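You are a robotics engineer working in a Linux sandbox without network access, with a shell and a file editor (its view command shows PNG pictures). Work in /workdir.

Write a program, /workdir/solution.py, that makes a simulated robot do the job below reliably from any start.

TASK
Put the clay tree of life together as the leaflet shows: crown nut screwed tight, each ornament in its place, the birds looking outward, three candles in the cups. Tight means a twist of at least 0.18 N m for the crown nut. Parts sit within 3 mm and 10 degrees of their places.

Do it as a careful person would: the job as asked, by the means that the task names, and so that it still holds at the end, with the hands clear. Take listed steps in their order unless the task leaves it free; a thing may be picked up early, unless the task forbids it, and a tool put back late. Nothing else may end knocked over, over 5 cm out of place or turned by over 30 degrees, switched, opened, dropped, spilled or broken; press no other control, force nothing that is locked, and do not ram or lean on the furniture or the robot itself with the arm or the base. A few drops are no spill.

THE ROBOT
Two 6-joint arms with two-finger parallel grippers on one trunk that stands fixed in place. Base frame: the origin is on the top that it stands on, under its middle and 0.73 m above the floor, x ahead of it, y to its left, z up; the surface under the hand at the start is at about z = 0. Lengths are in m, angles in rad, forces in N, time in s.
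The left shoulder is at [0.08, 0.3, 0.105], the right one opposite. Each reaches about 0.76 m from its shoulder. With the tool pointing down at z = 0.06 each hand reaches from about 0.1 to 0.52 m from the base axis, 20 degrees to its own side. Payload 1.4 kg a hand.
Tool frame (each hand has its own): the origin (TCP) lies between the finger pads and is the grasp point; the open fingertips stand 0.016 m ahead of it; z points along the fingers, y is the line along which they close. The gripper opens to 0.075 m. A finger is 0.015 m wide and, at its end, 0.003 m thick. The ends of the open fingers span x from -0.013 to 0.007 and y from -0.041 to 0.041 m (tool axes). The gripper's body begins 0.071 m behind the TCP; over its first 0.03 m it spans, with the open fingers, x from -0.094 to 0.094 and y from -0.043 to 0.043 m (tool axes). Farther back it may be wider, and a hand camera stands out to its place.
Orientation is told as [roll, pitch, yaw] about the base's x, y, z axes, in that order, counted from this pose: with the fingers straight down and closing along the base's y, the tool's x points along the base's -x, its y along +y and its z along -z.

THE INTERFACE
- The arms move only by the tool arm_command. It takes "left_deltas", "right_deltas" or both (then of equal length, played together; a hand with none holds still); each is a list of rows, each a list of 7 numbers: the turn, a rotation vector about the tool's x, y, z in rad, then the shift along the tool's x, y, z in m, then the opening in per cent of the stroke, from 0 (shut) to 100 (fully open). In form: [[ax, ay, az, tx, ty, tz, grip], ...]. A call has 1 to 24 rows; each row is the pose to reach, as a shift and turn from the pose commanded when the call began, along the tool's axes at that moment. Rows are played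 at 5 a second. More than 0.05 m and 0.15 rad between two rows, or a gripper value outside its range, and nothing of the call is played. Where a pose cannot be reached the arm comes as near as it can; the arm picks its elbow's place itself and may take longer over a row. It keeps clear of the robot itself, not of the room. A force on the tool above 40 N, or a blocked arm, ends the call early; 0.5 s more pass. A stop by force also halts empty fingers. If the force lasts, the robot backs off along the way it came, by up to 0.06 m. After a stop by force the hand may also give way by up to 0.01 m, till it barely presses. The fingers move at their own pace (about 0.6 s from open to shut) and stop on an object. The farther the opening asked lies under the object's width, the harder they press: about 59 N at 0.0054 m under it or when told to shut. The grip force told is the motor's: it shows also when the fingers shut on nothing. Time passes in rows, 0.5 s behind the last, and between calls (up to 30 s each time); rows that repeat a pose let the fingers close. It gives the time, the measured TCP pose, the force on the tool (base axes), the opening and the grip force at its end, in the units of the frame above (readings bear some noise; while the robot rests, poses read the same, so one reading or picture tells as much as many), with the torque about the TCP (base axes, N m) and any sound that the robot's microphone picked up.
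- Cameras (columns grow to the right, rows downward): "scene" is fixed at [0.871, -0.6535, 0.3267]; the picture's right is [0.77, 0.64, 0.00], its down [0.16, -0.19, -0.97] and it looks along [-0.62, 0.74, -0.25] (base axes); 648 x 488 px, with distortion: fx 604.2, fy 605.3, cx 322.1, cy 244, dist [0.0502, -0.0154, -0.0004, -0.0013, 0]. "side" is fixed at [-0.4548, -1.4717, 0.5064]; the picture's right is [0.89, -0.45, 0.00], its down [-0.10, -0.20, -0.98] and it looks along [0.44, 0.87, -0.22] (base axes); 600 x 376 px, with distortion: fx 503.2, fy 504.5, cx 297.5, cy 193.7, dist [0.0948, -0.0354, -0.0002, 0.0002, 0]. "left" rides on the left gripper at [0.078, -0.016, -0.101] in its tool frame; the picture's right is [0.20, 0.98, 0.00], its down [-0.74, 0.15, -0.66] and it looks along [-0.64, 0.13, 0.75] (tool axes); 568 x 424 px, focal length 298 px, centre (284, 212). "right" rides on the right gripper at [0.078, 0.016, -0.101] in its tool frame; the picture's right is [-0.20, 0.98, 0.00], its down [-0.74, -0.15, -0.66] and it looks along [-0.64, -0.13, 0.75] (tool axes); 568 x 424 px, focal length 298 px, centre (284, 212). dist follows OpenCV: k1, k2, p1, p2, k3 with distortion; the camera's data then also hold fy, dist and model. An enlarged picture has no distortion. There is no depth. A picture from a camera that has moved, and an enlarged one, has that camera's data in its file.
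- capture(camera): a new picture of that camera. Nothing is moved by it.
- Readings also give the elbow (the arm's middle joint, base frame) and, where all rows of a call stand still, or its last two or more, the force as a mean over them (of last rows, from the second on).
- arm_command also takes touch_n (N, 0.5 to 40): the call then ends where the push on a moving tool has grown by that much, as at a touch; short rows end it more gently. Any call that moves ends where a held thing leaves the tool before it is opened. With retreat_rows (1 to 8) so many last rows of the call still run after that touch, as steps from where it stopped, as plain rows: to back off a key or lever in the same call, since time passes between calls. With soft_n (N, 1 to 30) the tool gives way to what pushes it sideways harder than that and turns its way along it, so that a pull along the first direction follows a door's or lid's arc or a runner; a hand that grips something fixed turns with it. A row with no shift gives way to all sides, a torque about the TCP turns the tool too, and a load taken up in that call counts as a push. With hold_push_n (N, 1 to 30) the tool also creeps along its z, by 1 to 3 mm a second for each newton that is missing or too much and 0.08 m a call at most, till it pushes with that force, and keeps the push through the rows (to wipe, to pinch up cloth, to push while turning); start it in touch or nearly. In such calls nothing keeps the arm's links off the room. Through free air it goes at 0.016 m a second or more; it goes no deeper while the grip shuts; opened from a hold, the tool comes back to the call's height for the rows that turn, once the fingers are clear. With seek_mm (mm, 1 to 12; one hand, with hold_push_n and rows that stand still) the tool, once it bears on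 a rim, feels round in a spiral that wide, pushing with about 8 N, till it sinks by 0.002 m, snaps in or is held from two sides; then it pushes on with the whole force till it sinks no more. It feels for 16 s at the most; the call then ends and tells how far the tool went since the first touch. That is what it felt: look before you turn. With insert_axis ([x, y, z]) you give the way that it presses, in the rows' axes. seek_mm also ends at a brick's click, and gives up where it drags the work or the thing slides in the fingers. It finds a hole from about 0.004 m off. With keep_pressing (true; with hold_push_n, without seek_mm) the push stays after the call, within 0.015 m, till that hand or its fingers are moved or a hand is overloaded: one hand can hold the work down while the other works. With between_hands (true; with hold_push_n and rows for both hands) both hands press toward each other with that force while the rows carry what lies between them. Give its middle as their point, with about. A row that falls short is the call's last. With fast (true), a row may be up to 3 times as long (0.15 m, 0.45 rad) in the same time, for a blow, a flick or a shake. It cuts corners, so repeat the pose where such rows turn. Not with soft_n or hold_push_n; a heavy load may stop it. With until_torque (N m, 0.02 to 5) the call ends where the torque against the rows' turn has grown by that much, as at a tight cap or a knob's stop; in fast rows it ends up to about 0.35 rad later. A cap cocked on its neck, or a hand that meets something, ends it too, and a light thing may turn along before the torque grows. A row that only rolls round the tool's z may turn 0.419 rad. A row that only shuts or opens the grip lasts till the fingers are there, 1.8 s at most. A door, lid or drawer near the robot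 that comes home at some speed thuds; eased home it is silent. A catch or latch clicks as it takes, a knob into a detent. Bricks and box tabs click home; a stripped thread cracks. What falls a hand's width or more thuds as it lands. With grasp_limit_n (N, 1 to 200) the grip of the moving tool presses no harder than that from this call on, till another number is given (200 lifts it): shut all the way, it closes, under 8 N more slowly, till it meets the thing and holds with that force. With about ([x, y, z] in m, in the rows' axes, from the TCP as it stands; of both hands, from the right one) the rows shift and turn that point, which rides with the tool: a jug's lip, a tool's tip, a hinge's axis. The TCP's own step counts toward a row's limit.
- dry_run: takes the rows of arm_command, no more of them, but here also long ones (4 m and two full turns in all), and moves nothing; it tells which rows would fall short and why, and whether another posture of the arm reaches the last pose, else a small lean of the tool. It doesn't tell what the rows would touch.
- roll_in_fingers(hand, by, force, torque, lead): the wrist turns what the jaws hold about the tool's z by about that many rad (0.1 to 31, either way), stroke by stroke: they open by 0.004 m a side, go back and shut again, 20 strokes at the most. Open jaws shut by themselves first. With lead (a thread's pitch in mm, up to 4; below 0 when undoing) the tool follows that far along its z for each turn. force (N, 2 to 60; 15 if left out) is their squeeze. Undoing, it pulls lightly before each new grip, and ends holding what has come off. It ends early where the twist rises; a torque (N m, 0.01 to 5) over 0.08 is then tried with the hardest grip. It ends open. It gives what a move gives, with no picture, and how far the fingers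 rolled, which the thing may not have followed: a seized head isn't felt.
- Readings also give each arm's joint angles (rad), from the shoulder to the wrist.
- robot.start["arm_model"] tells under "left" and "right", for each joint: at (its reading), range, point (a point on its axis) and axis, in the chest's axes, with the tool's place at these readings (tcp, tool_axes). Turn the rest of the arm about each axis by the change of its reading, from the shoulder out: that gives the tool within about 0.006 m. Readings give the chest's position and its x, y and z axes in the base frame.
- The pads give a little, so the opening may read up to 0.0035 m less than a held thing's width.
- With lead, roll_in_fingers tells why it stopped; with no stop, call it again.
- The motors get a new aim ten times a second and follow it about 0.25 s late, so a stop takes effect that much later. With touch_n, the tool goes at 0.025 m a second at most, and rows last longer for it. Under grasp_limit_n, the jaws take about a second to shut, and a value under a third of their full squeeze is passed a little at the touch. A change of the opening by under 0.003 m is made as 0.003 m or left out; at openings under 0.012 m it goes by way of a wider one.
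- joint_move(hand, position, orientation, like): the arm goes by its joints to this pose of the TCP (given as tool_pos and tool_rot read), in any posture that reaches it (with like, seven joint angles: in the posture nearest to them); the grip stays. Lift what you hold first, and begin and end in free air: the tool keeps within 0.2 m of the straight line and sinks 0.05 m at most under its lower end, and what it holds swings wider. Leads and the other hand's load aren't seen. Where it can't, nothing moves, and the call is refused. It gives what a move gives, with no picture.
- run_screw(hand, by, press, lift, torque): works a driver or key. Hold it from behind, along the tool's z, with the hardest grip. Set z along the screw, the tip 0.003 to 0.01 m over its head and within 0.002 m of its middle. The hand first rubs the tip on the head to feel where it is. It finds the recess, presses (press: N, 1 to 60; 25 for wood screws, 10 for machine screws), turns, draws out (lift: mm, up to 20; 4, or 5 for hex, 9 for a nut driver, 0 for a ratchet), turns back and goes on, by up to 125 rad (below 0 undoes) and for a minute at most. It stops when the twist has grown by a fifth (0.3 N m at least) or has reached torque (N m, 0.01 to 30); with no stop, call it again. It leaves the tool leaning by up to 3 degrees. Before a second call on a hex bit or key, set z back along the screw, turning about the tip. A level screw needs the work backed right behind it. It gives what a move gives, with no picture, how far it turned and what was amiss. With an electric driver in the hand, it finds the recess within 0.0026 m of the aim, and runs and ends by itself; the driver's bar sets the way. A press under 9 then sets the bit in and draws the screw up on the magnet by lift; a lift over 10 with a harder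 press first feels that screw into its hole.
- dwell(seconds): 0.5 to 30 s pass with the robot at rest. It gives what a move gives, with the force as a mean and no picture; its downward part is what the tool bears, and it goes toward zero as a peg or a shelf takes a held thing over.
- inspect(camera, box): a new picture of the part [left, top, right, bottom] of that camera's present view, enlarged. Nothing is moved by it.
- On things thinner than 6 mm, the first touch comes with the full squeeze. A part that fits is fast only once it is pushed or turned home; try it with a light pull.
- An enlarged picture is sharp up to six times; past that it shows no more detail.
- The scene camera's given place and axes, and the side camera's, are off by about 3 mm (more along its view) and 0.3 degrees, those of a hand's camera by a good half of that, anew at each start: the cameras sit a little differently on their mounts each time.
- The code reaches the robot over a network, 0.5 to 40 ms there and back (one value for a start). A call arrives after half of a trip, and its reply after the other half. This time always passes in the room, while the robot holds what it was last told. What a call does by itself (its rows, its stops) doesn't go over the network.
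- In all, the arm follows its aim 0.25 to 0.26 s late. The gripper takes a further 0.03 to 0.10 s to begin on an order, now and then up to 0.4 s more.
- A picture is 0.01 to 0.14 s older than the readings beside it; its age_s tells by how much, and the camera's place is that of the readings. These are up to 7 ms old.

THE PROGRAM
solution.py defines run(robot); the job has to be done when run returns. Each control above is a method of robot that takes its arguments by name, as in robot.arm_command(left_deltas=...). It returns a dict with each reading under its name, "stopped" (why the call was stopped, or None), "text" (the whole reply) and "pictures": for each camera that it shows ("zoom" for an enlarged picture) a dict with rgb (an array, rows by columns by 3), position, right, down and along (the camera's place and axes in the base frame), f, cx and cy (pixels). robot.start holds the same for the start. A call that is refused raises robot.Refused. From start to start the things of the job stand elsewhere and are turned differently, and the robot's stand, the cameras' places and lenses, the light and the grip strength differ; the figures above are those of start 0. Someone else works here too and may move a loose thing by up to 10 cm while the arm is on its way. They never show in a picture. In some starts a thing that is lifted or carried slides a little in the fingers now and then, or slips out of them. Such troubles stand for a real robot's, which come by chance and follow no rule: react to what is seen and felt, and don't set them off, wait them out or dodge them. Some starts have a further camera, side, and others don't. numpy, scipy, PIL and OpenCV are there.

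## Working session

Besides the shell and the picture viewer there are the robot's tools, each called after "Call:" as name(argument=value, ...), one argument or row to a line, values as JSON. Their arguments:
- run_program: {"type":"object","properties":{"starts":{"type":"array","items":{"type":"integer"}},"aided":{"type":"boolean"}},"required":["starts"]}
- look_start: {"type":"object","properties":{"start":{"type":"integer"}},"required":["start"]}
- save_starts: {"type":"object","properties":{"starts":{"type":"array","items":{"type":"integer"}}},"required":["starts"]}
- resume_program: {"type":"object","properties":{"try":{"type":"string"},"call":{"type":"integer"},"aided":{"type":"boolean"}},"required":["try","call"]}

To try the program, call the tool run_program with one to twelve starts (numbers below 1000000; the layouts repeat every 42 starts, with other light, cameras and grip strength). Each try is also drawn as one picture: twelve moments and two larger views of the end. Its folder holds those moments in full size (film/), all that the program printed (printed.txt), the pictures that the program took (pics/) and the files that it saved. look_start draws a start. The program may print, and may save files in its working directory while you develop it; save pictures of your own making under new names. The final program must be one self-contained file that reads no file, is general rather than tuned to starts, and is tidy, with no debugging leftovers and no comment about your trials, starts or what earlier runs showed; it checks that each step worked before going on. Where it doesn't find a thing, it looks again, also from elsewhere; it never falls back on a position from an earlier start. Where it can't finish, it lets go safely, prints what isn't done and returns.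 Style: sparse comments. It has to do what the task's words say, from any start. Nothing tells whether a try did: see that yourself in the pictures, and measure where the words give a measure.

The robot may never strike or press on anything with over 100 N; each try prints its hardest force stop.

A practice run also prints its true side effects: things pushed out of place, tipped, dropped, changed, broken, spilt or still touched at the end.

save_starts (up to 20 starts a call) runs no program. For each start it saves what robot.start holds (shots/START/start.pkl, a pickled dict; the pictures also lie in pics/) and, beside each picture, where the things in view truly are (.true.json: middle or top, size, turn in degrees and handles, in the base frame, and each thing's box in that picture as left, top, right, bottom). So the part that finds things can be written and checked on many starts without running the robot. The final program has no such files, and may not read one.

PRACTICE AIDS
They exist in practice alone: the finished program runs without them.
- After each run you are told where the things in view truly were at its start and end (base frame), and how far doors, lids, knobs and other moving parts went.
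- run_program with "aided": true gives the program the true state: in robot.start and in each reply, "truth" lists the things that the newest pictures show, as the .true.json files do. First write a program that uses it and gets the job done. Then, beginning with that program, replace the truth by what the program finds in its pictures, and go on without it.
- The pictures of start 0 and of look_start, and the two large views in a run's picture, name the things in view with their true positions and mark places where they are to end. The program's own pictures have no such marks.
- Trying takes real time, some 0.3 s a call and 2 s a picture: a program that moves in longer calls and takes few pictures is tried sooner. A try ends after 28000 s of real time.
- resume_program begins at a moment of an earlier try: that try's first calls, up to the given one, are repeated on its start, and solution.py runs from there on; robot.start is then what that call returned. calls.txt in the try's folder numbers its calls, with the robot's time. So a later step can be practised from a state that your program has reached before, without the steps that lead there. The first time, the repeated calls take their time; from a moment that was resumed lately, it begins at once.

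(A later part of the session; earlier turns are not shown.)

```bash
cd /workdir && cat src/f_plan.py src/g_eyes.py
```

```text
# ---------------------------------------------------------------- planning

BACK = 0.045
SLACK = 0.015
JOINT_EFFORT = np.array([1.5, 1.5, 1.2, 0.7, 0.7, 0.5])


class Limb:
    """An arm in some postures, as an obstacle."""
    colour = None

    def __init__(self, arm, postures, margin):
        X, radii = arm.balls(np.array(postures), arm.opening)
        keep = (radii > 0.008) | (np.arange(len(radii)) % 3 == 0)
        self.middles, self.radii = X[:, keep].reshape(-1, 3), np.tile(radii[keep] + margin, len(X))
        self.points = np.vstack([self.middles - 0.09, self.middles + 0.09])

    def field(self, X):
        return np.concatenate([(cdist(x, self.middles) - self.radii).min(1) for x in np.array_split(X, len(X) // 4000 + 1)])


def beyond(hull, X):
    """How far points lie outside a convex outline on the table."""
    return (X[..., :2] @ hull.equations[:, :2].T + hull.equations[:, 2]).max(-1)


class Unseen:
    """The room that unknown things might fill: under a floor, and beyond the fence round the kit or else far ahead."""
    name, colour, points = "unseen", None, np.array([[-2, -2, 0], [2, 2, 0.3]])

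    def __init__(self):
        self.floor, self.fence = -1.0, None

    def field(self, X):
        z = X[:, 2]
        far = 0.87 * (0.43 - X[:, 0]) + 0.5 * z if self.fence is None else 0.8 * z + 0.6 * (0.06 - beyond(self.fence, X))
        return np.minimum(np.maximum(far, z - 0.29), z - self.floor)


def clearance(arm, Q, opening, things, load=None):
    """How far links, hand and load (a kind, its pose in the tool's frame) keep from things, table and upper arm."""
    X, radii = arm.balls(Q, opening)
    body = slice(len(LINK_RADII) - 2, len(LINK_RADII) + 19)
    own = (np.linalg.norm(X[:, body, None] - X[:, None, :3], axis=-1) - radii[body, None] - radii[:3]).min((1, 2))
    least = np.min([distances(things, X, radii), 2.5 * (X[..., 2] - radii).min(1) + 0.001, own], 0)
    if load is not None:
        X = apply(arm.forward(Q) @ load[1], load[0].balls)
        least = np.min([least, distances(things, X, 0.002), X[..., 2].min(1)], 0)
    return least


def mount_room(tools):
    """About how far a gripper and its camera stay out of the room that the robot keeps free round the arms' mounts."""
    X = apply(tools, [[-0.036, 0, -0.046], [0.068, 0, -0.076]])
    X = np.abs(X - np.where(X[..., 1:2] > 0, BASE["left"], BASE["right"]))
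    column = np.linalg.norm(np.maximum(X - 0.097 * EZ, 0), axis=-1) - [0.136, 0.082]
    plate = np.linalg.norm(np.maximum(X[..., 0, :] - [0.025, 0.147, 0.08], 0), axis=-1) - 0.032
    return np.minimum(column.min(-1), plate)


def stations(arm, holds, poses, away, things):
    """For each hold and each pose of a part, the cost of taking it there and shifting it away, or the reverse."""
    grasps, widths, _ = map(np.array, zip(*holds))
    tools = poses[None] @ grasps[:, None]
    stops = [tools, tools @ pose(None, -BACK * EZ), shifted(tools, away)]
    Q, room = arm.solve(np.array(stops))
    room = room.min(0)
    ok = (room > 0.01) & (np.abs(Q - Q[0]).max((0, -1)) < 1.0)
    clear = np.zeros(ok.shape)
    for width in np.unique(widths):
        pick = np.nonzero(ok & (widths == width)[:, None])
        least = np.full(len(pick[0]), 0.04)
        for stop, share, opening in ((0, 1, SLACK), (1, 0.45, SLACK), (1, 1, SLACK), (2, 0.4, 0), (2, 1, 0)):
            live = least > 0.0005
            if live.any():
                q = (1 - share) * Q[0][pick][live] + share * Q[stop][pick][live]
                least[live] = np.minimum(least[live], clearance(arm, q, width + opening, things))
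        clear[pick] = least
    reach = np.linalg.norm(tools[..., :2, 3] - arm.base[:2, 3], axis=-1)
    cost = 0.04 / np.maximum(room, 0.01) + 0.005 / np.maximum(clear, 5e-4) + 0.15 * np.abs(Q[0, ..., 4]) + 0.04 * Q[0, ..., 5] ** 2
    ok, sight = clear > 0.0005, np.linspace(0.35, 1, 6)[:, None] * arm.lens[:3, 3]
    cost[ok] += 150 * np.maximum(0.012 - mount_room(forward(arm.hand, Q[0][ok] - arm.flaws[:6])), 0)
    cost[ok] += sum(2 * np.exp(-10 * ((Q[0][ok] - q) ** 2).sum(-1)) for q in arm.mishaps)
    cost[ok] += 150 * np.maximum(0.012 - distances(things, apply(tools[ok], np.vstack([sight, sight - sight[:, 2:] * BACK / sight[-1, 2] * EZ])), 0.0), 0)
    return np.where(ok, cost + 3 * np.maximum(reach - 0.42, 0), np.inf)


def find_path(arm, goal, opening, things, doubts, load, rng):
    """Postures that lead to the goal at a safe distance from things and from doubtful room, or None.
    Only near an end that lies closer to either may the way do so too."""
    ends = np.array([arm.q, goal])
    tools, slope = arm.forward(ends), 0.5
    tight = [clearance(arm, ends, opening, group, load) for group in (things, doubts)]
    room = min(arm.solve(tools)[1].min() - 0.01, 0.02)

    def free(Q):
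        away, ok = cdist(arm.forward(Q)[:, :3, 3], tools[:, :3, 3]), arm.solve(arm.forward(Q))[1] > room
        for group, least, gain in zip((things, doubts), tight, (0.18, slope)):
            need = np.minimum(0.6 * least, least) - 0.001 + np.where(least < 0, gain, 0.18) * away
            ok &= clearance(arm, Q, opening, group, load) > np.minimum(need.min(1), 0.022)
        return ok

    def passable(a, b):
        Q = np.linspace(a, b, int(norm((b - a) * JOINT_EFFORT) / 0.045) + 3)[1:-1]
        return free(Q[::4]).all() and free(Q).all()

    if passable(*ends):
        return ends[1:]
    above = arm.solve(np.array([shifted(T, h * EZ) for T in tools for h in (0.04, 0.09, 0.15)]))[0]
    for count, spread, slope in ((60, 0.15, 0.5), (150, 0.3, 0.4), (400, 0.6, 0.18)):
        along = np.clip(rng.uniform(-0.4, 1.4, (count, 1)), 0, 1)
        nodes = ends[0] + along * (ends[1] - ends[0]) + rng.normal(size=(count, 6)) * rng.uniform(0, spread, (count, 1))
        nodes[:, 1] -= rng.uniform(0, 2 * spread + 0.2, count)
        nodes = np.clip(np.vstack([nodes, above, arm.trail]), JOINT_LOW + 0.12, JOINT_HIGH - 0.12)
        nodes = np.vstack([ends, nodes[free(nodes) & (arm.solve(arm.forward(nodes))[1] > 0.03)]])
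        lengths = cdist(nodes * JOINT_EFFORT, nodes * JOINT_EFFORT) + 0.1
        tried = np.zeros(lengths.shape, bool)
        for _ in range(2 * count):
            far, before = dijkstra(lengths, indices=1, return_predecessors=True)
            if far[0] > 1e3:
                break
            way = [0]
            while way[-1] != 1:
                way.append(before[way[-1]])
            for a, b in zip(way, way[1:]):
                if not tried[a, b] and not passable(nodes[a], nodes[b]):
                    lengths[a, b] = lengths[b, a] = 1e6
                    break
                tried[a, b] = True
            else:
                return nodes[way[1:]]
    return None


# ---------------------------------------------------------------- moving about and looking

WIDE, NARROW = (12, 8, 5, 3, 2, 1), (6, 4, 2, 1, 0.6)
LOOKOUTS = [(0.22, 0.08), (0.42, 0.1), (0.32, 0.34), (0.2, 0.5), (0.42, 0.4), (0.15, 0.2)]


class Trouble(Exception):
    """A step did not go as planned."""


class NoWay(Trouble):
    """No safe move was found, and nothing has moved."""


class Table:
    """The arms and the things on the table, as far as they are known. Shades only keep the arms away."""

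    def __init__(self, robot):
        self.robot = robot
        self.rng = np.random.default_rng(1)
        self.kinds = make_kinds()
        self.kit = []
        self.arms = [Arm(robot, hand) for hand in HANDS]
        self.foot = Thing(self.kinds["foot"], pose(spin(2, -np.pi / 2), [0.3, 0, 0]))
        self.things, self.fixtures, self.shades, self.unseen = [self.foot], [], [], Thing(Unseen())
        self.glances, self.lost_at, self.yard, self.leeway = [], self.foot.centre, None, 0.0

    def other(self, arm):
        return self.arms[arm is self.arms[0]]

    def fixed(self):
        """What cannot be moved. The robot keeps clear of its mounts by itself, so they may be given some leeway."""
        mounts = [Thing(self.kinds["arm mount"], arm.base @ pose(None, BASE[arm.hand] - self.leeway * EX)) for arm in self.arms]
        return mounts + [Thing(self.kinds["pole"])] + self.fixtures

    def standing(self, *without):
        return self.fixed() + [t for t in self.things if not any(t.carried_by(w) for w in without)]

    def obstacles(self, *without):
        return self.standing(*without) + self.shades + [self.unseen]

    def neighbour(self, arm, postures=None, margin=0.015):
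        other = self.other(arm)
        return [Thing(Limb(other, [other.q] if postures is None else postures, margin))]

    @contextmanager
    def wary(self, floor):
        """Keeps the arms above what may stand anywhere."""
        before, self.unseen.kind.floor = self.unseen.kind.floor, floor
        try:
            yield
        finally:
            self.unseen.kind.floor = before

    def move(self, thing, T):
        change = T @ inv(thing.pose)
        for t in self.things:
            if t.carried_by(thing):
                t.pose = change @ t.pose
                t.pose[:3, :3] = turn(turn_of(t.pose[:3, :3]))

    def forget(self, thing):
        self.lost_at = thing.centre * [1, 1, 0]
        self.things = [t for t in self.things if t is self.foot or not t.carried_by(thing)]

    def follow_up(self, arm, whole):
        """After a move: the load has gone along, unless it has left the fingers."""
        if arm.load:
            thing = arm.load
            self.move(thing, arm.tool @ arm.held)
            if not whole:
                arm.jaws(0, rows=5)
            if arm.opening < 0.001:
                arm.load = None
                self.forget(thing)
                raise Trouble(f"the {thing.kind.name} left the fingers")
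        if not whole:
            arm.mishaps.append(arm.q)
            raise Trouble("the arm was stopped")

    def travel(self, arm, q, may_clear=True):
        """Moves an arm to a posture; the other arm goes home first if it is in the way and may be sent."""
        load, opening = arm.load and (arm.load.kind, arm.held), arm.opening if arm.load else arm.grip
        if may_clear and distances(self.neighbour(arm, margin=0.05), *arm.balls(np.linspace(arm.q, q, 8), opening)).min() < 0.02:
            self.park(self.other(arm))
        path = find_path(arm, q, opening, self.standing(arm.load) + self.neighbour(arm), self.shades + [self.unseen], load, self.rng)
        if path is not None:
            arm.trail = np.vstack([arm.q, path])
            self.follow_up(arm, arm.follow(path, rest=2))
        elif may_clear:
            self.park(self.other(arm), False)
            self.travel(arm, q, False)
        else:
            raise NoWay("no free way for the arm")

    def park(self, arm, may_clear=True):
        if np.abs(arm.q - arm.home).max() > 0.1:
            try:
                self.travel(arm, arm.home, False)
            except NoWay:
                if not may_clear:
                    raise
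                self.park(self.other(arm), False)
                self.travel(arm, arm.home, False)

    def visit(self, arm, q, opening=STROKE, may_clear=True):
        """Takes an empty hand to a posture and opens it as soon as there is room; tells whether there was a way."""
        if clearance(arm, arm.q[None], opening, self.standing())[0] > 0.005:
            arm.grip = opening
        try:
            self.travel(arm, q, may_clear)
        except NoWay:
            return False
        if arm.grip != opening:
            arm.jaws(opening)
        return True

    def viewpoints(self, arm, target, near, far, without=(), steep=(25, 90), beside=None, count=4000):
        """Postures in which the camera has the target in plain view, and the directions it looks along.
        The other arm is taken to be at home unless its postures are given."""
        rng, out = self.rng, target - BASE[arm.hand]
        slope = np.arcsin(rng.uniform(*np.sin(np.radians(steep)), count))
        R = spin(2, rng.normal(np.arctan2(out[1], out[0]), 1.2, count)) @ spin(1, np.pi / 2 + slope)
        R = R @ spin(2, rng.normal(np.pi / 2, 1.0, count))
        eyes = target - R[..., 2] * rng.uniform(near, far, (count, 1))
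        Q, room = arm.solve(pose(R @ spin(0, -rng.uniform(0.2, 0.35, count)), eyes) @ inv(arm.lens))
        Q, eyes = Q[room > 0.1][:count // 8], eyes[room > 0.1][:count // 8]
        if not len(Q):
            return Q, eyes
        beside = [self.other(arm).home] if beside is None else beside
        rays = unit(eyes - target)
        sight = target + rays[:, None] * np.geomspace(0.012, 0.85 * np.linalg.norm(eyes - target, axis=1), 24).T[..., None]
        links = arm.balls(Q, STROKE)[0][:, :len(LINK_RADII) - 3]
        ok = np.linalg.norm(sight[:, :, None] - links[:, None], axis=-1).min((1, 2)) > 0.07
        ok &= distances(self.standing(*without) + self.neighbour(arm, beside[:1], -0.004), sight, 0.0) > 0.005
        ok &= clearance(arm, Q, STROKE, self.obstacles() + self.neighbour(arm, beside)) > 0.025
        return Q[ok], -rays[ok]

    def look(self, arm, around=None, margin=0.0):
        view = arm.look(around, margin)
        view.hands = [o for a in self.arms for shape, T in a.fingers() for o in outlines(view, shape, T)]
        return view

    def around(self, point, radius, without=None):
        """Shapes and poses of the parts and racks near a point."""
        things = self.things + [t for t in self.fixtures if "rack" in t.kind.name]
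        return [(t.kind.shape, t.pose) for t in things if t is not without and norm(t.centre - point) < t.kind.radius + radius]

    def fit(self, views, thing, belief, reaches, start=None):
        start = thing.pose if start is None else start
        if thing.kind.round:
            belief = belief.copy()
            belief[:3, :3] = inv(inv(belief[:3, :3]) + 0.05 * np.outer(start[:3, 2], start[:3, 2]))
        return Fit(views, thing.kind, start, belief, self.around(thing.centre, thing.kind.radius + 0.11, thing), reaches)

    # ------------------------------------------------------------ the foot, and the arms' flaws

    def glance(self, arm, point):
        """A wide picture of a point from above, as far as the arm can get one."""
        Q, rays = self.viewpoints(arm, point, 0.28, 0.55, self.things, (45, 90))
        if len(Q):
            self.visit(arm, Q[np.argmin(np.linalg.norm((Q - arm.q) * JOINT_EFFORT, axis=1) + 3 * rays[:, 2])])
        return self.look(arm)

    def spot_foot(self, arm, view):
        """Looks straight at the foot if the picture shows it, and takes its pose from it and the parts on it."""
        foot, before = self.foot, self.foot.pose
        score, spot = find_disc(view)
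        if score < 0.2 or spot[1] * arm.side < -0.15 and not self.other(arm).load:
            return False
        if not arm.has_in_view(view.pose, foot.kind.balls + spot).all():
            spot = find_disc(self.glance(arm, spot))[1]
        view, tree = self.look(arm, foot.kind.points + spot, 0.02), copy.copy(foot.kind)
        tree.shape = [Piece(p.colour, apply(inv(before) @ t.pose, p.points) / MM)
                      for t in self.things if t.carried_by(foot) for p in t.kind.shape]
        belief = information([0.05, 0.05, 0.3], [0.015, 0.015, 0.002])
        fits = [Fit([view], tree, pose(spin(2, yaw), spot), belief, [], WIDE) for yaw in heading(before) + np.arange(-75, 91, 15) * DEG]
        self.move(foot, max(fits, key=lambda fit: fit.score).pose)
        best = self.fit([view], foot, information([0.05, 0.05, 0.01], 0.002), NARROW[2:])
        found = foot.kind.like(levelled(best.pose, foot.kind.centre / 4), before)
        moved = best.score > 0.5 and np.abs(apply(found, foot.kind.points) - apply(before, foot.kind.points)).max() > 0.004
        self.move(foot, found if moved else before)
        return best.score > 0.5

    def find_foot(self):
        """Looks for the foot where it was, then along the table."""
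        arms = sorted((arm for arm in self.arms if not arm.load), key=lambda arm: norm(BASE[arm.hand] - self.foot.centre))
        spots = [(arm, self.foot.centre * [1, 1, 0]) for arm in arms]
        spots += [(arm, np.array([x, y * arm.side, 0])) for x, y in LOOKOUTS for arm in arms]
        with self.wary(0.155):
            if not any(self.spot_foot(arm, self.glance(arm, spot)) for arm, spot in spots * 2):
                raise Trouble("the foot is not to be found")

    def learn(self, arm, movable, count):
        """Learns the arm's flaws by looking at the foot from many sides; tells whether the sightings agree."""
        foot, visited, wanted = self.foot, [], len(arm.sightings) + count
        self.park(self.other(arm))
        for _ in range(2 * count + 1):
            Q = np.vstack([self.viewpoints(arm, foot.centre, 0.2, far, [foot], (20, 90))[0] for far in (0.3, 0.45, 0.7)])
            if len(arm.sightings) == wanted or not len(Q):
                break
            distance = np.linalg.norm((arm.forward(Q) @ arm.lens)[:, :3, 3] - foot.centre, axis=1)
            tips = arm.forward(Q)[:, :3, 3]
            merit = -4 * distance - 0.15 * np.linalg.norm((Q - arm.q) * JOINT_EFFORT, axis=1)
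            merit -= 1.0 * ((tips[:, 2] < 0.18) & (np.linalg.norm((tips - foot.centre)[:, :2], axis=1) < 0.16))
            if visited:
                merit += cdist(Q * [2, 1, 1, 1.3, 1.3, 0.6], np.array(visited) * [2, 1, 1, 1.3, 1.3, 0.6]).min(1)
            visited.append(Q[np.argmax(merit)])
            if self.visit(arm, visited[-1]):
                view = self.look(arm, foot.points, 0.01 if len(arm.sightings) > 1 else 0.05)
                fit = self.fit([view], foot, information(0.12, 0.04), (35, 25, 16, 10, 6, 4, 2, 1))
                if fit.score < 0.25:
                    return False
                if fit.score > 0.45:
                    arm.sightings.append([arm.reading, inv(view.pose) @ fit.pose, fit.weights, None])
                    stand, worst = calibrate(arm, foot, movable)
                    if worst > 6:
                        return False
                    self.move(foot, stand)
        return len(arm.sightings) >= 4

    def learn_both(self, count):
        """Both arms learn from the foot; they start afresh if it has not stood still meanwhile."""
        for _ in range(4):
            near, far = sorted(self.arms, key=lambda arm: norm(BASE[arm.hand] - self.foot.centre))
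            before = [(arm.flaws, len(arm.sightings)) for arm in self.arms]
            if self.learn(near, True, count) and self.learn(far, False, count) and self.learn(near, False, 1):
                for sighting in near.sightings + far.sightings:
                    sighting[3] = self.foot.pose if sighting[3] is None else sighting[3]
                return
            for arm, (flaws, kept) in zip(self.arms, before):
                arm.assume(flaws)
                del arm.sightings[kept:]
            self.find_foot()
        raise Trouble("the foot could not be seen well enough")

    # ------------------------------------------------------------ searching

    def patches(self, arm, view, shrink, point, without=None):
        screens = arm.fingers() + [(t.kind.shape, t.pose) for t in self.fixtures if t.kind.name == "leaflet"]
        view.slack = 0.0015
        return find_patches(view, self.around(point, 2, without), screens, shrink, view.scale(point))

    def close_up(self, arm, points, kinds, without=None):
        """The patches that might be one of the kinds, in an enlarged picture of these points."""
        view, middle = self.look(arm, points, 0.022), (points.min(0) + points.max(0)) / 2
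        reach = (0.5 * np.ptp(points, axis=0).max() + 0.015) * view.scale(middle)
        return [p for p in self.patches(arm, view, 4, middle, without)
                if any(p.might_be(k) for k in kinds) and norm(p.middle - view.project(middle)) < reach][:4]

    def identify(self, arm, patch, kinds):
        """Adds the thing that a patch of a wide picture shows, if it is of one of the kinds."""
        rays = patch.view.direction(patch.pixels)
        points = patch.view.pose[:3, 3] + rays * norm(patch.point - patch.view.pose[:3, 3])
        others = self.around(patch.point, 0.2)
        found = [(*recognise([p], [k for k in kinds if p.might_be(k)], others), p) for p in self.close_up(arm, points, kinds)]
        for score, kind, T, patch in sorted(found, key=lambda f: -f[0]):
            if score > 0.55 and np.mean(distances(self.things, apply(T, kind.balls)[:, None], 0.0) < 0.001) < 0.1:
                self.things.append(Thing(kind, kind.settled(T), patch))
                return

    def confirm(self, arm, thing):
        """Holds a second view against the first. A thing that it does not bear out is forgotten."""
        first, others = thing.glimpse, self.around(thing.centre, 0.2, thing)
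        kinds = [k for k in self.missing(True) if first.might_be(k)]
        found = [recognise([first, second], [k for k in kinds if second.might_be(k)], others)
                 for second in self.close_up(arm, thing.points, [thing.kind], thing)]
        score, kind, T = max(found, key=lambda f: f[0], default=(0, None, None))
        if score > 0.6:
            thing.kind, thing.pose, thing.glimpse = kind, kind.settled(T), None
        else:
            self.things.remove(thing)

    def missing(self, sure=False):
        """The kinds of which the table has too few."""
        found = [t.kind for t in self.things if not (sure and t.glimpse)]
        return [kind for kind in dict.fromkeys(self.kit) if found.count(kind) < self.kit.count(kind)]

    @staticmethod
    def shows(arm, cameras, X, before):
        """Which points the cameras show from above, and from another direction than before."""
        rays = unit(X - cameras[..., None, :3, 3])
        return arm.has_in_view(cameras, X) & (rays[..., 2] < -0.55) & ((rays * before).sum(-1) < 0.93)

    def next_view(self, X, worth, before):
        """Sends an arm where most of the points' worth is in view. Points that no arm gets to see lose worth."""
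        best = (0, None, None)
        for arm in self.arms:
            chance = worth ** 2 * (np.linalg.norm(X - BASE[arm.hand], axis=1) < 0.66) + 1e-12
            for k in self.rng.choice(len(X), 3, p=chance / chance.sum()):
                Q = self.viewpoints(arm, X[k], 0.22, 0.5, self.things, (35, 90), count=2000)[0][:80]
                if not len(Q):
                    worth[k] *= 0.6
                    continue
                gain = self.shows(arm, arm.forward(Q) @ arm.lens, X, before) @ worth
                gain = gain / (2.5 + np.linalg.norm((Q - arm.q) * JOINT_EFFORT, axis=1))
                best = max(best, (gain.max(), arm, Q[np.argmax(gain)]), key=lambda b: b[0])
        return best[1] if best[1] and self.visit(*best[1:]) else None

    def search(self, near, spread):
        """Looks over the table, beginning round a point, till every part of the kit is seen from two sides."""
        cells = np.mgrid[0.0:0.68:0.03, -0.75:0.68:0.03, 0.015:0.02].reshape(3, -1).T
        cells = cells[distances([t for t in self.fixed() if "rack" not in t.kind.name], cells[:, None], 0.0) > 0.006]
        worth, leads = 1 / (1 + (np.linalg.norm(cells - near, axis=1) / spread) ** 3), np.zeros(len(cells))
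        for _ in range(45):
            if not self.missing(True):
                break
            unsure = [t for t in self.things if t.glimpse]
            X = np.vstack([cells] + [t.centre for t in unsure])
            before = np.vstack([0 * cells] + [t.glimpse.view.direction(t.glimpse.middle) for t in unsure])
            worth /= worth.max()
            wanted = (worth + leads) * (1 if self.missing() else 0.001)
            wanted, start = np.r_[wanted, np.full(len(unsure), 10.0)], wanted + 1e-15
            arm = self.next_view(X, wanted, before)
            fade = wanted[:len(cells)] / start
            if arm:
                view = self.look(arm)
                self.glances.append((arm, arm.reading, view))
                shown = self.shows(arm, view.pose, X, before)
                sight = X[:, None] + np.linspace(0.03, 0.5, 16)[:, None] * (view.pose[:3, 3] - X[:, None])
                fade *= np.where(shown, np.where(distances(self.things + self.fixtures, sight, 0.0) > 0.008, 0.03, 0.4), 1)[:len(cells)]
            worth, leads = worth * fade, leads * fade * 0.8
            if arm:
                for k, thing in enumerate(unsure, len(cells)):
                    if shown[k] and distances([t for t in self.things if t is not thing], sight[k:k + 1], 0.0)[0] > 0.008:
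                        self.confirm(arm, thing)
                for point in self.scan(arm, view, cells):
                    leads[np.argmin(np.linalg.norm(cells - point, axis=1))] = 6
        self.things = [t for t in self.things if not t.glimpse or t.kind in self.missing(True)]

    def scan(self, arm, view, cells):
        """Identifies what is new in a wide picture; returns the places of patches at its edges."""
        leads = []
        for patch in self.patches(arm, view, 1, view.pose[:3, 3] * [1, 1, 0]):
            kinds = [k for k in self.missing(True) if patch.might_be(k)]
            known = distances(self.things, patch.point[None, None], 0.0)[0] < 0.001
            if kinds and not known and np.linalg.norm(cells - patch.point, axis=1).min() < 0.04:
                if self.shows(arm, view.pose, patch.point[None], 0)[0]:
                    self.identify(arm, patch, kinds)
                else:
                    leads.append(patch.point)
        return leads

    def find_fixtures(self):
        """Finds the leaflet and the racks in the wide pictures taken so far."""
        for arm, reading, view in self.glances:
            view.pose = arm.camera(reading)
        views, masks, self.fixtures = [g[2] for g in self.glances], [g[0].screen for g in self.glances], []
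        for name, least in (("leaflet", 0.15), ("pin rack", 0.55), ("candle rack", 0.55)):
            kind = self.kinds[name]
            (x0, y0, _), (x1, y1, top) = kind.points.min(0), kind.points.max(0)
            near, far, low = (0.4, 0.15, 0.002) if name == "leaflet" else (0.1, x1, top)
            corners = np.array([(x0, y0, low), (x0, y1, low), (far, y1, top), (far, y0, top)])
            spots = np.mgrid[near:0.66:0.009, -0.7:0.6:0.009, 0:1].reshape(3, -1).T
            spots = spots[distances([self.foot] + self.fixtures, spots[:, None] + corners / 2 - [0, 0, 0.003], 0.0) > 0.005]
            score, T = find_board(views, masks, corners, pose(np.tile(np.eye(3), (len(spots), 1, 1)), spots))
            if score > least:
                self.fixtures.append(Thing(kind, T))

    def fence_in(self):
        """The yard is the part of the table that the kit is known to have to itself; the fence takes in the robot too."""
        points = [t.points[:, :2] for t in self.things + self.fixtures]
        self.yard = ConvexHull(np.vstack(points + ([self.yard.points[self.yard.vertices]] if self.yard else [])))
        self.unseen.kind.fence = ConvexHull(np.vstack([self.yard.points] + [t.points[:, :2] for t in self.fixed()]))

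    def survey(self):
        """Finds the foot, learns the arms by it, then finds the fixtures and the parts."""
        with self.wary(0.155):
            for (x, y), arm in itertools.product(LOOKOUTS[2::-1], self.arms):
                view = self.glance(arm, np.array([x, y * arm.side, 0]))
                self.glances.append((arm, arm.reading, view))
            self.move(self.foot, pose(self.foot.pose[:3, :3], max((find_disc(g[2]) for g in self.glances), key=lambda f: f[0])[1]))
        self.find_foot()
        with self.wary(0.085):
            self.learn_both(6)
            self.find_fixtures()
            self.search(self.foot.centre, 0.45)
        self.find_fixtures()
        self.fence_in()
```

```bash
cd /workdir && cat src/h_hands.py
```

```text
# ---------------------------------------------------------------- taking, placing and turning

PITCH = 0.001
STEP = 5 * DEG


class Place:
    """Where a part is to sit, on the table or in its host's frame, and how deep it goes in or on.
    Above and below are its neighbours on the trunk; way is how a part was last brought to it."""

    def __init__(self, name, kind, seat, on=None, depth=0.0):
        self.name, self.kind, self.seat, self.on, self.depth = name, kind, seat, on, depth
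        self.rise = max(depth + 0.02, 0.025)
        self.part = self.above = self.below = self.way = None

    @property
    def marks(self):
        """The parts by which it is found in a picture, the best first."""
        return [p.part for p in (self.on, self.below) if p and p.part]

    @property
    def pose(self):
        return self.seat if self.on is None else (self.on.part or self.on).pose @ self.seat

    @property
    def askew(self):
        return 0.0 if self.kind.round else wrap(heading(self.part.pose) - heading(self.pose))

    def ways(self):
        """The poses in which the part may be brought, and what each costs. A bird can be turned once it sits."""
        if self.on is None or len(self.kind.copies) > 1:
            return self.pose @ self.kind.copies, 0.0
        yaws = np.radians(np.arange(-180, 180, 15))
        return self.pose @ pose(spin(2, yaws)), 0.6 * (yaws != 0) + 0.1 * np.abs(yaws)


class Hands(Table):
    """The single acts of the job. Each checks its outcome and raises Trouble if that is amiss."""

    def __init__(self, robot):
        super().__init__(robot)
        self.failures, self.missed = 0, Counter()

    def costs(self, arm, holds, poses, away, things):
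        things = things + self.neighbour(arm, [self.other(arm).home])
        batch = 6000 // max(len(poses), 1) + 1
        return np.vstack([stations(arm, holds[k:k + batch], poses, away, things) for k in range(0, len(holds), batch)])

    def rise_for(self, thing):
        """How far a thing has to be lifted to come free."""
        rises = np.array([0.025, 0.04, 0.06, 0.085, 0.115])
        return rises[np.argmax(distances(self.standing(thing), thing.balls + rises[:, None, None] * EZ, 0.0) > 0.006)]

    def exits(self, thing):
        """Shifts that set a thing free: straight up, or sideways where the tree hangs over it."""
        def free(away, things, start=0 * EZ):
            clear = distances(things, thing.balls + start + np.linspace(0, 1, 10)[:, None, None] * away, 0.0)
            return clear.min() > min(clear[0], 0.005) - 0.0015

        up, tree = self.rise_for(thing) * EZ, [t for t in self.standing(thing) if t.host]
        if free(up, tree):
            return [up]
        sideways = np.c_[disc(0, 0, 0.055), np.full(12, 0.006)]
        return [d for d in sideways if free(d, self.standing(thing)) and free(up, tree, d)] or [up]

    def bear(self, arm, goal, height, pace=0.3, tolerance=None, **options):
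        """Moves the load straight to this height over a pose; returns by how much it stays above that."""
        T = shifted(arm.load.kind.like(goal, arm.load.pose), height * EZ) @ inv(arm.held)
        self.follow_up(arm, arm.line(T, pace, arm.held[:3, 3], **options))
        if tolerance:
            self.follow_up(arm, arm.settle(T, tolerance, arm.held[:3, 3]))
        return arm.load.pose[2, 3] - goal[2, 3] - height

    def locate(self, views, thing, reaches):
        """Corrects the pose of a thing that is at rest; returns how far it was off."""
        belief, before = information([0.03, 0.03, 0.1], [0.008, 0.008, 0.0025]), thing.centre
        fit = self.fit(views, thing, belief, reaches)
        if fit.score < 0.45:
            starts = [shifted(thing.pose, d) for d in 0.002 * np.vstack([0 * EZ, np.eye(3), -np.eye(3)])]
            fit = max([fit] + [self.fit(views, thing, belief, NARROW[1:], start) for start in starts], key=lambda f: f.score)
        if fit.score < 0.3:
            if thing.host is None:
                self.forget(thing)
            raise Trouble(f"the {thing.kind.name} is not where it was")
        self.move(thing, fit.pose)
        return norm(thing.centre - before)

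    def let_go(self, arm, opening):
        arm.load = None
        arm.jaws(opening)
        arm.line(arm.tool @ pose(None, -BACK * EZ))

    @contextmanager
    def hand_at(self, arm, thing, grasp, width):
        """Brings the open fingers round a thing and yields the tool's pose; unless they take it, they then back off.
        The posture counts as a mishap till all has gone well."""
        planned, fingers = thing.pose, hand_balls(arm.hand, width + SLACK)

        def goal(back=0.0):
            x = gap(planned @ grasp, thing.kind.like(thing.pose, planned) @ grasp)
            T = nudged(planned @ grasp, np.r_[x[:2].clip(-0.04, 0.04), x[2:]])
            low = (apply(T, fingers[:, :3])[:, 2] - fingers[:, 3]).min()
            return shifted(T, max(0.002 - low, 0) * EZ) @ pose(None, -back * EZ)

        self.park(self.other(arm))
        arm.mishaps.append(arm.solve(goal())[0])
        if not self.visit(arm, arm.solve(goal(BACK))[0], width + SLACK):
            raise NoWay(f"no free way to the {thing.kind.name}")
        views = [self.look(arm, thing.points, 0.015)]
        off = self.locate(views, thing, WIDE)
        q, room = arm.solve(goal())
        if off > 0.012 or room < -0.03 or distances(self.standing(thing), *arm.balls(q[None], width + SLACK))[0] < -0.003:
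            raise Trouble(f"the {thing.kind.name} has moved")
        self.follow_up(arm, arm.settle(goal(BACK), 0.003))
        try:
            for back, guard in ((0.02, {}), (0.0, {"touch_n": 20})):
                whole, views[-1].slack = arm.line(goal(back), **guard), 0.0015
                views = [views[-1], self.look(arm, thing.points, 0.008)]
                self.locate(views, thing, NARROW)
                whole = whole and arm.settle(goal(back), 0.0015, tries=2, **guard)
                self.follow_up(arm, whole or back == 0 and norm(gap(arm.tool, goal())[3:]) < 0.004)
            yield goal()
            arm.mishaps.pop()
        finally:
            if not arm.load:
                self.let_go(arm, width + SLACK)
                if thing.host is None:
                    self.move(thing, thing.kind.settled(thing.pose))

    def pinch(self, arm, width, squeeze):
        arm.jaws(0, squeeze)
        if not max(width - 0.006, 0.001) < arm.opening < width + 0.006:
            self.missed[width] += 1
            raise Trouble("the fingers did not close as they should")

    def take(self, arm, thing, grasp, width):
        hold, things = [Hold(grasp, width, 0)], self.obstacles(thing)
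        away = min(self.exits(thing), key=lambda d: self.costs(arm, hold, thing.pose[None], d, things).min())
        with self.hand_at(arm, thing, grasp, width) as goal:
            self.pinch(arm, width, thing.kind.squeeze)
            arm.load, arm.held = thing, inv(goal) @ thing.pose
            arm.held[[0, 2], 3] = (inv(arm.tool) @ thing.pose)[[0, 2], 3]
        self.follow_up(arm, True)
        self.bear(arm, thing.pose, away[2], 0.5)
        if away[:2].any():
            self.bear(arm, shifted(thing.pose, away), -away[2])
        self.look_at_load(arm)

    def fit_load(self, arm, views, reaches):
        """Finds how the load sits in the fingers, also if it has slid; returns how far its lower end was off."""
        thing, tool = arm.load, arm.tool
        belief = information([0.05, 0.12, 0.05], [0.003, 0.002, 0.003], tool[:3, :3], thing.centre - tool[:3, 3])
        fit, before = self.fit(views, thing, belief, reaches), thing.pose[:3, 3]
        if len(views) == 1:
            unmoved = self.fit(views, thing, 50 * belief, reaches)
            fit = unmoved if unmoved.score > fit.score - 0.08 else fit
        down = tool[:3, :3] @ unit(tool[2, :3] * [-1, 0, -1])
        for enough, tilts, slides in ((0.75, [0], (-7, 7, 14, 21)), (0.4, (-0.25, 0.25), (-7, 0, 7, 14, 21))):
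            if fit.score < enough:
                starts = [nudged(thing.pose, np.r_[a * tool[:3, 1], s * MM * down], tool[:3, 3]) for a in tilts for s in slides]
                slid = max((self.fit(views, thing, belief, WIDE[1:], start) for start in starts), key=lambda f: f.score)
                fit = slid if slid.score > fit.score + 0.12 else fit
        if fit.score < 0.25:
            raise Trouble(f"the {thing.kind.name} does not show in the fingers")
        self.move(thing, fit.pose)
        arm.held = inv(tool) @ thing.pose
        return norm(thing.pose[:3, 3] - before)

    def look_at_load(self, arm):
        self.fit_load(arm, [self.look(arm, arm.load.points, 0.01)], WIDE[1:])

    def holding_costs(self, arm, poses, rise):
        return self.costs(arm, [Hold(inv(arm.held), arm.opening, 0)], poses, rise * EZ, self.obstacles(arm.load))[0]

    def bring(self, arm, place):
        """Carries the load to over a place; returns its pose there in the place's frame."""
        ways, extra = place.ways()
        cost = self.holding_costs(arm, ways, place.rise) + extra
        if np.isinf(cost.min()):
            raise NoWay(f"the {place.kind.name} is not held so that it can be put down there")
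        way = ways[np.argmin(cost)]
        self.travel(arm, arm.solve(shifted(way, place.rise * EZ) @ inv(arm.held))[0])
        return inv(place.pose) @ way

    def set_down(self, arm, place):
        """Puts the load on the table. One that may topple or roll has to be found anew."""
        thing = arm.load
        goal = place.pose @ self.bring(arm, place)
        try:
            self.look_at_load(arm)
        except Trouble:
            print(f"the {thing.kind.name} is set down by feel")
        else:
            self.bear(arm, goal, 0.007, tolerance=0.002)
        goal = thing.kind.like(goal, thing.pose)
        arm.line(shifted(goal, -0.003 * EZ) @ inv(arm.held), 0.2, free=False, rest=2, touch_n=15)
        self.move(thing, goal)
        self.let_go(arm, arm.opening + SLACK)
        if thing.kind.pinned or goal[2, 2] < 0.99:
            return self.forget(thing)
        self.locate([self.look(arm, thing.points, 0.02)], thing, WIDE)
        self.move(thing, thing.kind.settled(thing.pose))

    # ------------------------------------------------------------ on the tree

    def unwatched(self, arm, point):
        """The cost of working at a point too near to the other arm's base for that arm to watch."""
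        return np.clip(50 * (0.33 - norm((point - BASE[self.other(arm).hand])[:2])), 0, 2.5)

    def post(self, arm, point, postures, without, square=0.9):
        """Sends the other arm to where it sees a point from the side; returns the arms that watch.
        Square is the sine of the angle wanted between the two cameras' views."""
        eye, own = self.other(arm), point - (arm.forward(postures[0]) @ arm.lens)[:3, 3]
        for far, steep in ((0.45, (8, 40)), (0.65, (5, 70))):
            Q, rays = self.viewpoints(eye, point, 0.17, far, [without], steep, postures, 6000)
            if len(Q):
                across = np.abs(np.cross(unit(rays * [1, 1, 0]), unit(own * [1, 1, 0]))[:, 2])
                cost = 3 * np.linalg.norm((eye.forward(Q) @ eye.lens)[:, :3, 3] - point, axis=1) - 2 * rays[:, 2]
                cost += 0.3 * np.linalg.norm((Q - eye.q) * JOINT_EFFORT, axis=1) + 4 * np.abs(np.minimum(across, 0.9) - square)
                if any(self.visit(eye, q, may_clear=False) for q in Q[np.argsort(cost)[:3]]):
                    return [arm, eye]
        self.park(eye, False)
        return [arm]

    def follow_host(self, views, host):
        """Takes note if the tree has shifted or the host has turned on the trunk."""
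        fit = self.fit(views, host, information([0.002, 0.002, 0.06], [0.004, 0.004, 0.001]), WIDE)
        change = gap(host.pose, host.kind.like(fit.pose, host.pose))
        if fit.score > 0.4 and norm(change[3:5]) + host.kind.radius * abs(change[2]) > 0.0025:
            self.move(self.foot, shifted(self.foot.pose, change[3:] * [1, 1, 0]))
            self.move(host, swivelled(host.pose, change[2]))

    def anchored(self, views, marks):
        """Those views that show one of the marks, each with its camera shifted so that it shows where it is known."""
        found = []
        for view in map(copy.copy, views):
            view.slack = 5e-5
            for mark in marks:
                fit = self.fit([view], mark, information([0.005, 0.005, 0.01], 0.002), NARROW)
                if fit.score > 0.3:
                    view.pose = mark.pose @ inv(mark.kind.like(fit.pose, mark.pose)) @ view.pose
                    found.append(view)
                    break
        return found

    def sight(self, arms, place, thing, whole):
        """Pictures of a part at its place: close up, or with all of its host, which is then followed."""
        host, mouth = place.on.part, apply(place.pose, place.depth * EZ)
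        near = thing.points[np.linalg.norm((thing.points - mouth)[:, :2], axis=1) < 0.07]
        points = np.vstack([thing.points, host.points] if whole else [near, mouth + 0.02 * (CORNERS - EZ / 2)])
        views = [self.look(arm, points, 0.01) for arm in arms]
        if whole:
            for view in views:
                view.slack = 0.001
            self.follow_host(views, host)
        return views

    def watch(self, arms, place, whole=False):
        """Measures the first arm's load against its place's host; returns how far it was off."""
        views = self.anchored(self.sight(arms, place, arms[0].load, whole), place.marks)
        if not views:
            raise Trouble(f"the {place.on.name} is not where it was")
        return self.fit_load(arms[0], views, WIDE[1:] if whole else NARROW)

    def insert(self, arm, place, retries):
        """Sets the load in or on its place under the eyes of both hands. If it meets the rim, it is tried farther on and
        farther back along its own camera's view, which tells least about that."""
        thing = arm.load
        way = place.way = self.bring(arm, place)
        seated, backed = arm.solve(place.pose @ way @ inv(arm.held) @ pose(np.array([np.eye(3)] * 2), [0 * EZ, -BACK * EZ]))[0]
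        mouth = apply(place.pose, (place.depth + 0.002) * EZ)
        arms = self.post(arm, mouth, [arm.q, (arm.q + seated) / 2, seated, backed], thing, 0.65 if retries else 0.9)
        onward = unit((mouth - arm.camera(arm.reading)[:3, 3]) * [1, 1, 0]) @ place.pose[:3, :3]
        self.watch(arms, place, True)
        for step in (0, 0, 1, -1):
            aside = shifted(way, step * (0.002 + 0.0015 * retries) * onward)
            for _ in range(4):
                self.bear(arm, place.pose @ aside, place.depth + 0.0035)
                if self.watch(arms, place) < 0.0015:
                    break
            self.bear(arm, place.pose @ aside, place.depth + 0.002, tolerance=0.0008)
            if self.descend(arms, place, aside):
                break
            self.bear(arm, thing.pose, place.pose[2, 3] + place.depth + 0.005 - thing.pose[2, 3])
        else:
            raise Trouble(f"the {place.name} does not go in")
        self.let_go(arm, arm.opening + SLACK)
        thing.host, place.part = place.on.part, thing
        self.move(thing, place.pose if len(thing.kind.copies) > 1 else place.pose @ way)
        self.verify(arms, place)

    def descend(self, arms, place, way):
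        """Goes down by stages, so that a part that meets a rim presses but lightly; tells whether it got home."""
        for sunk in (0.005, 0.017, 0.1):
            height = max(place.depth - sunk, -0.001)
            allowed = 0.003 if height >= 0 else 0.006
            short = self.bear(arms[0], place.pose @ way, height, 0.25 if sunk < 0.1 else 0.4, free=False)
            if sunk == 0.005 or short > allowed:
                self.watch(arms, place)
                if arms[0].load.pose[2, 3] - place.pose[2, 3] - height > allowed:
                    return False
            if height < 0:
                return True

    def sits(self, views, place):
        """Whether the pictures show the part on its seat; its turn is taken from them."""
        thing, kind = place.part, place.kind
        self.move(thing, pose(spin(2, heading(thing.pose)), place.pose[:3, 3]))
        views = self.anchored(views, place.marks) or views
        fit = self.fit(views, thing, information([0.06, 0.06, 0.15], [0.0015, 0.0015, 0.004]), NARROW)
        good = fit.score > 0.4 and norm(apply(fit.pose, kind.centre) - thing.centre) < 0.003 and fit.pose[2, 2] > np.cos(8 * DEG)
        if good:
            self.move(thing, pose(spin(2, heading(fit.pose)), place.pose[:3, 3]))
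        return good, fit

    def verify(self, arms, place):
        if not self.sits(self.sight(arms, place, place.part, True), place)[0]:
            raise Trouble(f"the {place.name} is not seen on its seat")

    def best_stroke(self, thing, starts, turns, sink=0.0):
        """The arm, grasp, width and turn by which a seated part can be turned farthest toward one of the turns.
        The hand may begin at any of the starts, which are counted in steps round the part."""
        kind, best = thing.kind, (-np.inf,)
        yaws, things = pose(spin(2, STEP * np.arange(72))), self.obstacles(thing) + [t for t in self.things if t.host is thing]
        for arm, wanted in itertools.product(self.arms, turns):
            cost = self.costs(arm, kind.holds, shifted(thing.pose, -sink * EZ) @ yaws, sink * EZ, things) + self.unease(kind.holds)[:, None]
            steps = int(np.sign(wanted)) * np.arange(min(np.ceil(abs(wanted) / STEP), 33) + 1, dtype=int)
            worst = np.maximum.accumulate(cost[:, (np.array(starts)[:, None] + steps) % 72], 2)
            done = np.minimum(np.abs(steps) * STEP, abs(wanted))
            merit = np.where(steps != 0, 2 * (done - abs(wanted)) + (done == abs(wanted)) - worst, -np.inf)
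            merit -= 0.5 * self.unwatched(arm, thing.centre)
            g, start, k = np.unravel_index(np.argmax(merit), merit.shape)
            grasp, width, _ = kind.holds[g]
            best = max(best, (merit.max(), arm, yaws[starts[start]] @ grasp, width, np.sign(wanted) * done[k]), key=lambda b: b[0])
        if len(best) == 1:
            raise NoWay(f"the {kind.name} cannot be turned")
        return best[1:]

    def whim(self, count):
        """Chance costs that lead to other choices after a failure."""
        return self.rng.uniform(0, 0.25 * min(self.failures, 6), count)

    def unease(self, holds):
        return [hold.awkward + self.missed[hold.width] for hold in holds] + self.whim(len(holds))

    def swivel(self, arm, start, axis, a, b, pace=1.0, **options):
        """Turns the hand from one angle off its start to another, about the upright axis through a point."""
        poses = np.array([swivelled(start, x, axis) for x in np.linspace(a, b, int(abs(b - a) / 0.05) + 2)])
        self.follow_up(arm, arm.follow(np.clip(arm.solve(poses)[0], JOINT_LOW, JOINT_HIGH), pace, **options))

    def face(self, place):
        """Turns a seated part about its axis toward the heading that it should have."""
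        thing, wanted = place.part, -place.askew
        other_way = [wanted - 2 * np.pi * np.sign(wanted)] * bool(abs(wanted) > 1)
        arm, grasp, width, by = self.best_stroke(thing, [0], [wanted] + other_way)
        with self.hand_at(arm, thing, grasp, width) as start:
            by -= wrap(wanted + place.askew)
            self.pinch(arm, width, 15)
            self.swivel(arm, start, thing.pose[:3, 3], 0, by, 0.7, free=False, rest=2)
            self.move(thing, swivelled(thing.pose, gap(start, arm.tool)[2]))
        self.verify([arm], place)

    def follow_crown(self, arms, place):
        """Pictures of the nut, anchored on the part under it. The tree creeps as the nut is turned, and is followed."""
        bough, views = place.below.part, self.sight(arms, place.below, place.part, False)
        for view in views[1:]:
            view.slack = 0.001
        fit = self.fit(views, bough, information([0.005, 0.005, 0.1], [0.003, 0.003, 0.001]), WIDE)
        if fit.score < 0.3:
            raise Trouble(f"the {place.below.name} is not where it was")
        change = gap(bough.pose, fit.pose)
        self.move(self.foot, shifted(swivelled(self.foot.pose, change[2]), change[3:] * [1, 1, 0]))
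        return self.anchored(views, [bough])

    def thread_left(self, arms, place):
        """Measures how far the nut stands above the part under it."""
        nut, home = place.part, place.below.pose[2, 3] + place.below.kind.shape[0].points[:, 2].max()
        fit = self.fit(self.follow_crown(arms, place), nut, information(0.03, [0.001, 0.001, 0.003]), NARROW)
        if fit.score < 0.3:
            raise Trouble("the nut is not seen on its thread")
        left = np.clip(fit.pose[2, 3] - home, 0, 0.007)
        place.seat = shifted(place.seat, (home + left - place.pose[2, 3]) * EZ)
        self.move(nut, shifted(nut.pose, (home + left - nut.pose[2, 3]) * EZ))
        return left

    def nut_dots(self, arm, place):
        """The ten red dots round the nut as a wave in the frame of the part under it: its phase is ten times their turn."""
        for view in self.follow_crown([arm], place):
            frame = pose(place.below.part.pose[:3, :3], [*place.below.part.pose[:2, 3], place.pose[2, 3]])
            eye = apply(inv(frame), view.pose[:3, 3])
            a, z = np.meshgrid(np.arctan2(eye[1], eye[0]) + np.arange(-36, 36) * DEG, [0.025, 0.026, 0.027])
            rgb = view.sample(view.project(apply(frame, np.stack([0.015 * np.cos(a), 0.015 * np.sin(a), z], -1))))
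            return np.mean((1 - rgb[..., 1] / (rgb[..., 0] + 1)) * np.exp(10j * a))
        return 0j

    def tighten(self, place):
        """Runs the nut down in long strokes with a light grip, and the last of the way in short steps."""
        nut, left = place.part, 0.007
        arm, grasp, width, by = self.best_stroke(nut, range(72), [-33 * STEP], 0.008)
        with self.hand_at(arm, nut, grasp, width) as start:
            drop, axis = -by / (2 * np.pi) * PITCH, nut.pose[:3, 3]
            sweep = arm.solve(np.array([swivelled(start, a, axis) for a in np.linspace(0, by, 9)]))[0]
            arms = self.post(arm, nut.centre - 0.012 * EZ, sweep, nut)
            for count in range(int(9 * PITCH / drop)):
                seen = self.thread_left(arms, place)
                if count * drop > 2.5 * PITCH and seen > 5.3 * PITCH:
                    nut.host = place.part = None
                    break
                left = min(seen, left - drop / 2)
                start, axis = shifted(start, nut.pose[:3, 3] - axis), nut.pose[:3, 3]
                self.follow_up(arm, arm.settle(start, 0.0012, tries=1))
                if left > drop + 0.65 * PITCH:
                    self.pinch(arm, width, 8)
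                    self.swivel(arm, shifted(start, -0.003 * EZ), axis, 0, by, free=False)
                elif self.firm_up(arm, place, start, width, by):
                    return
                arm.jaws(width + SLACK)
                self.swivel(arm, shifted(start, nut.pose[:3, 3] - axis), nut.pose[:3, 3], by, 0)
        raise Trouble("the nut does not get tight")

    def firm_up(self, arm, place, start, width, by):
        """One stroke in short steps. Once the nut lags behind a light grip, the hardest one takes over and bears down, so
        that the foot holds on the table. Tells whether the nut then stands, so that the fingers slip or the tree turns along."""
        axis, angles = place.part.pose[:3, 3], np.linspace(0, by, int(-by / (12 * DEG)) + 2)
        self.pinch(arm, width, 10)
        dots, twist, stands, hard = self.nut_dots(arm, place), 0.0, 0, False
        try:
            for a, b in zip(angles, angles[1:]):
                self.swivel(arm, shifted(start, -(0.006 if hard else 0.003) * EZ), axis, a, b, 0.6, free=False)
                torque = arm.reply[arm.hand + "_wrist_torque"][2]
                before, dots, twist = dots, self.nut_dots(arm, place), max(twist, torque)
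                clear = min(abs(before), abs(dots)) > 0.03
                share = abs(np.angle(dots / before)) / 10 / (a - b) if clear else 0.5 * (torque < 0.3)
                stands += hard and share < 0.4
                if stands >= (2 if twist > 0.28 else 4):
                    return True
                if share < 0.6 and not hard:
                    hard = True
                    self.pinch(arm, width, 200)
            return False
        finally:
            arm.line(arm.tool, free=False)
```

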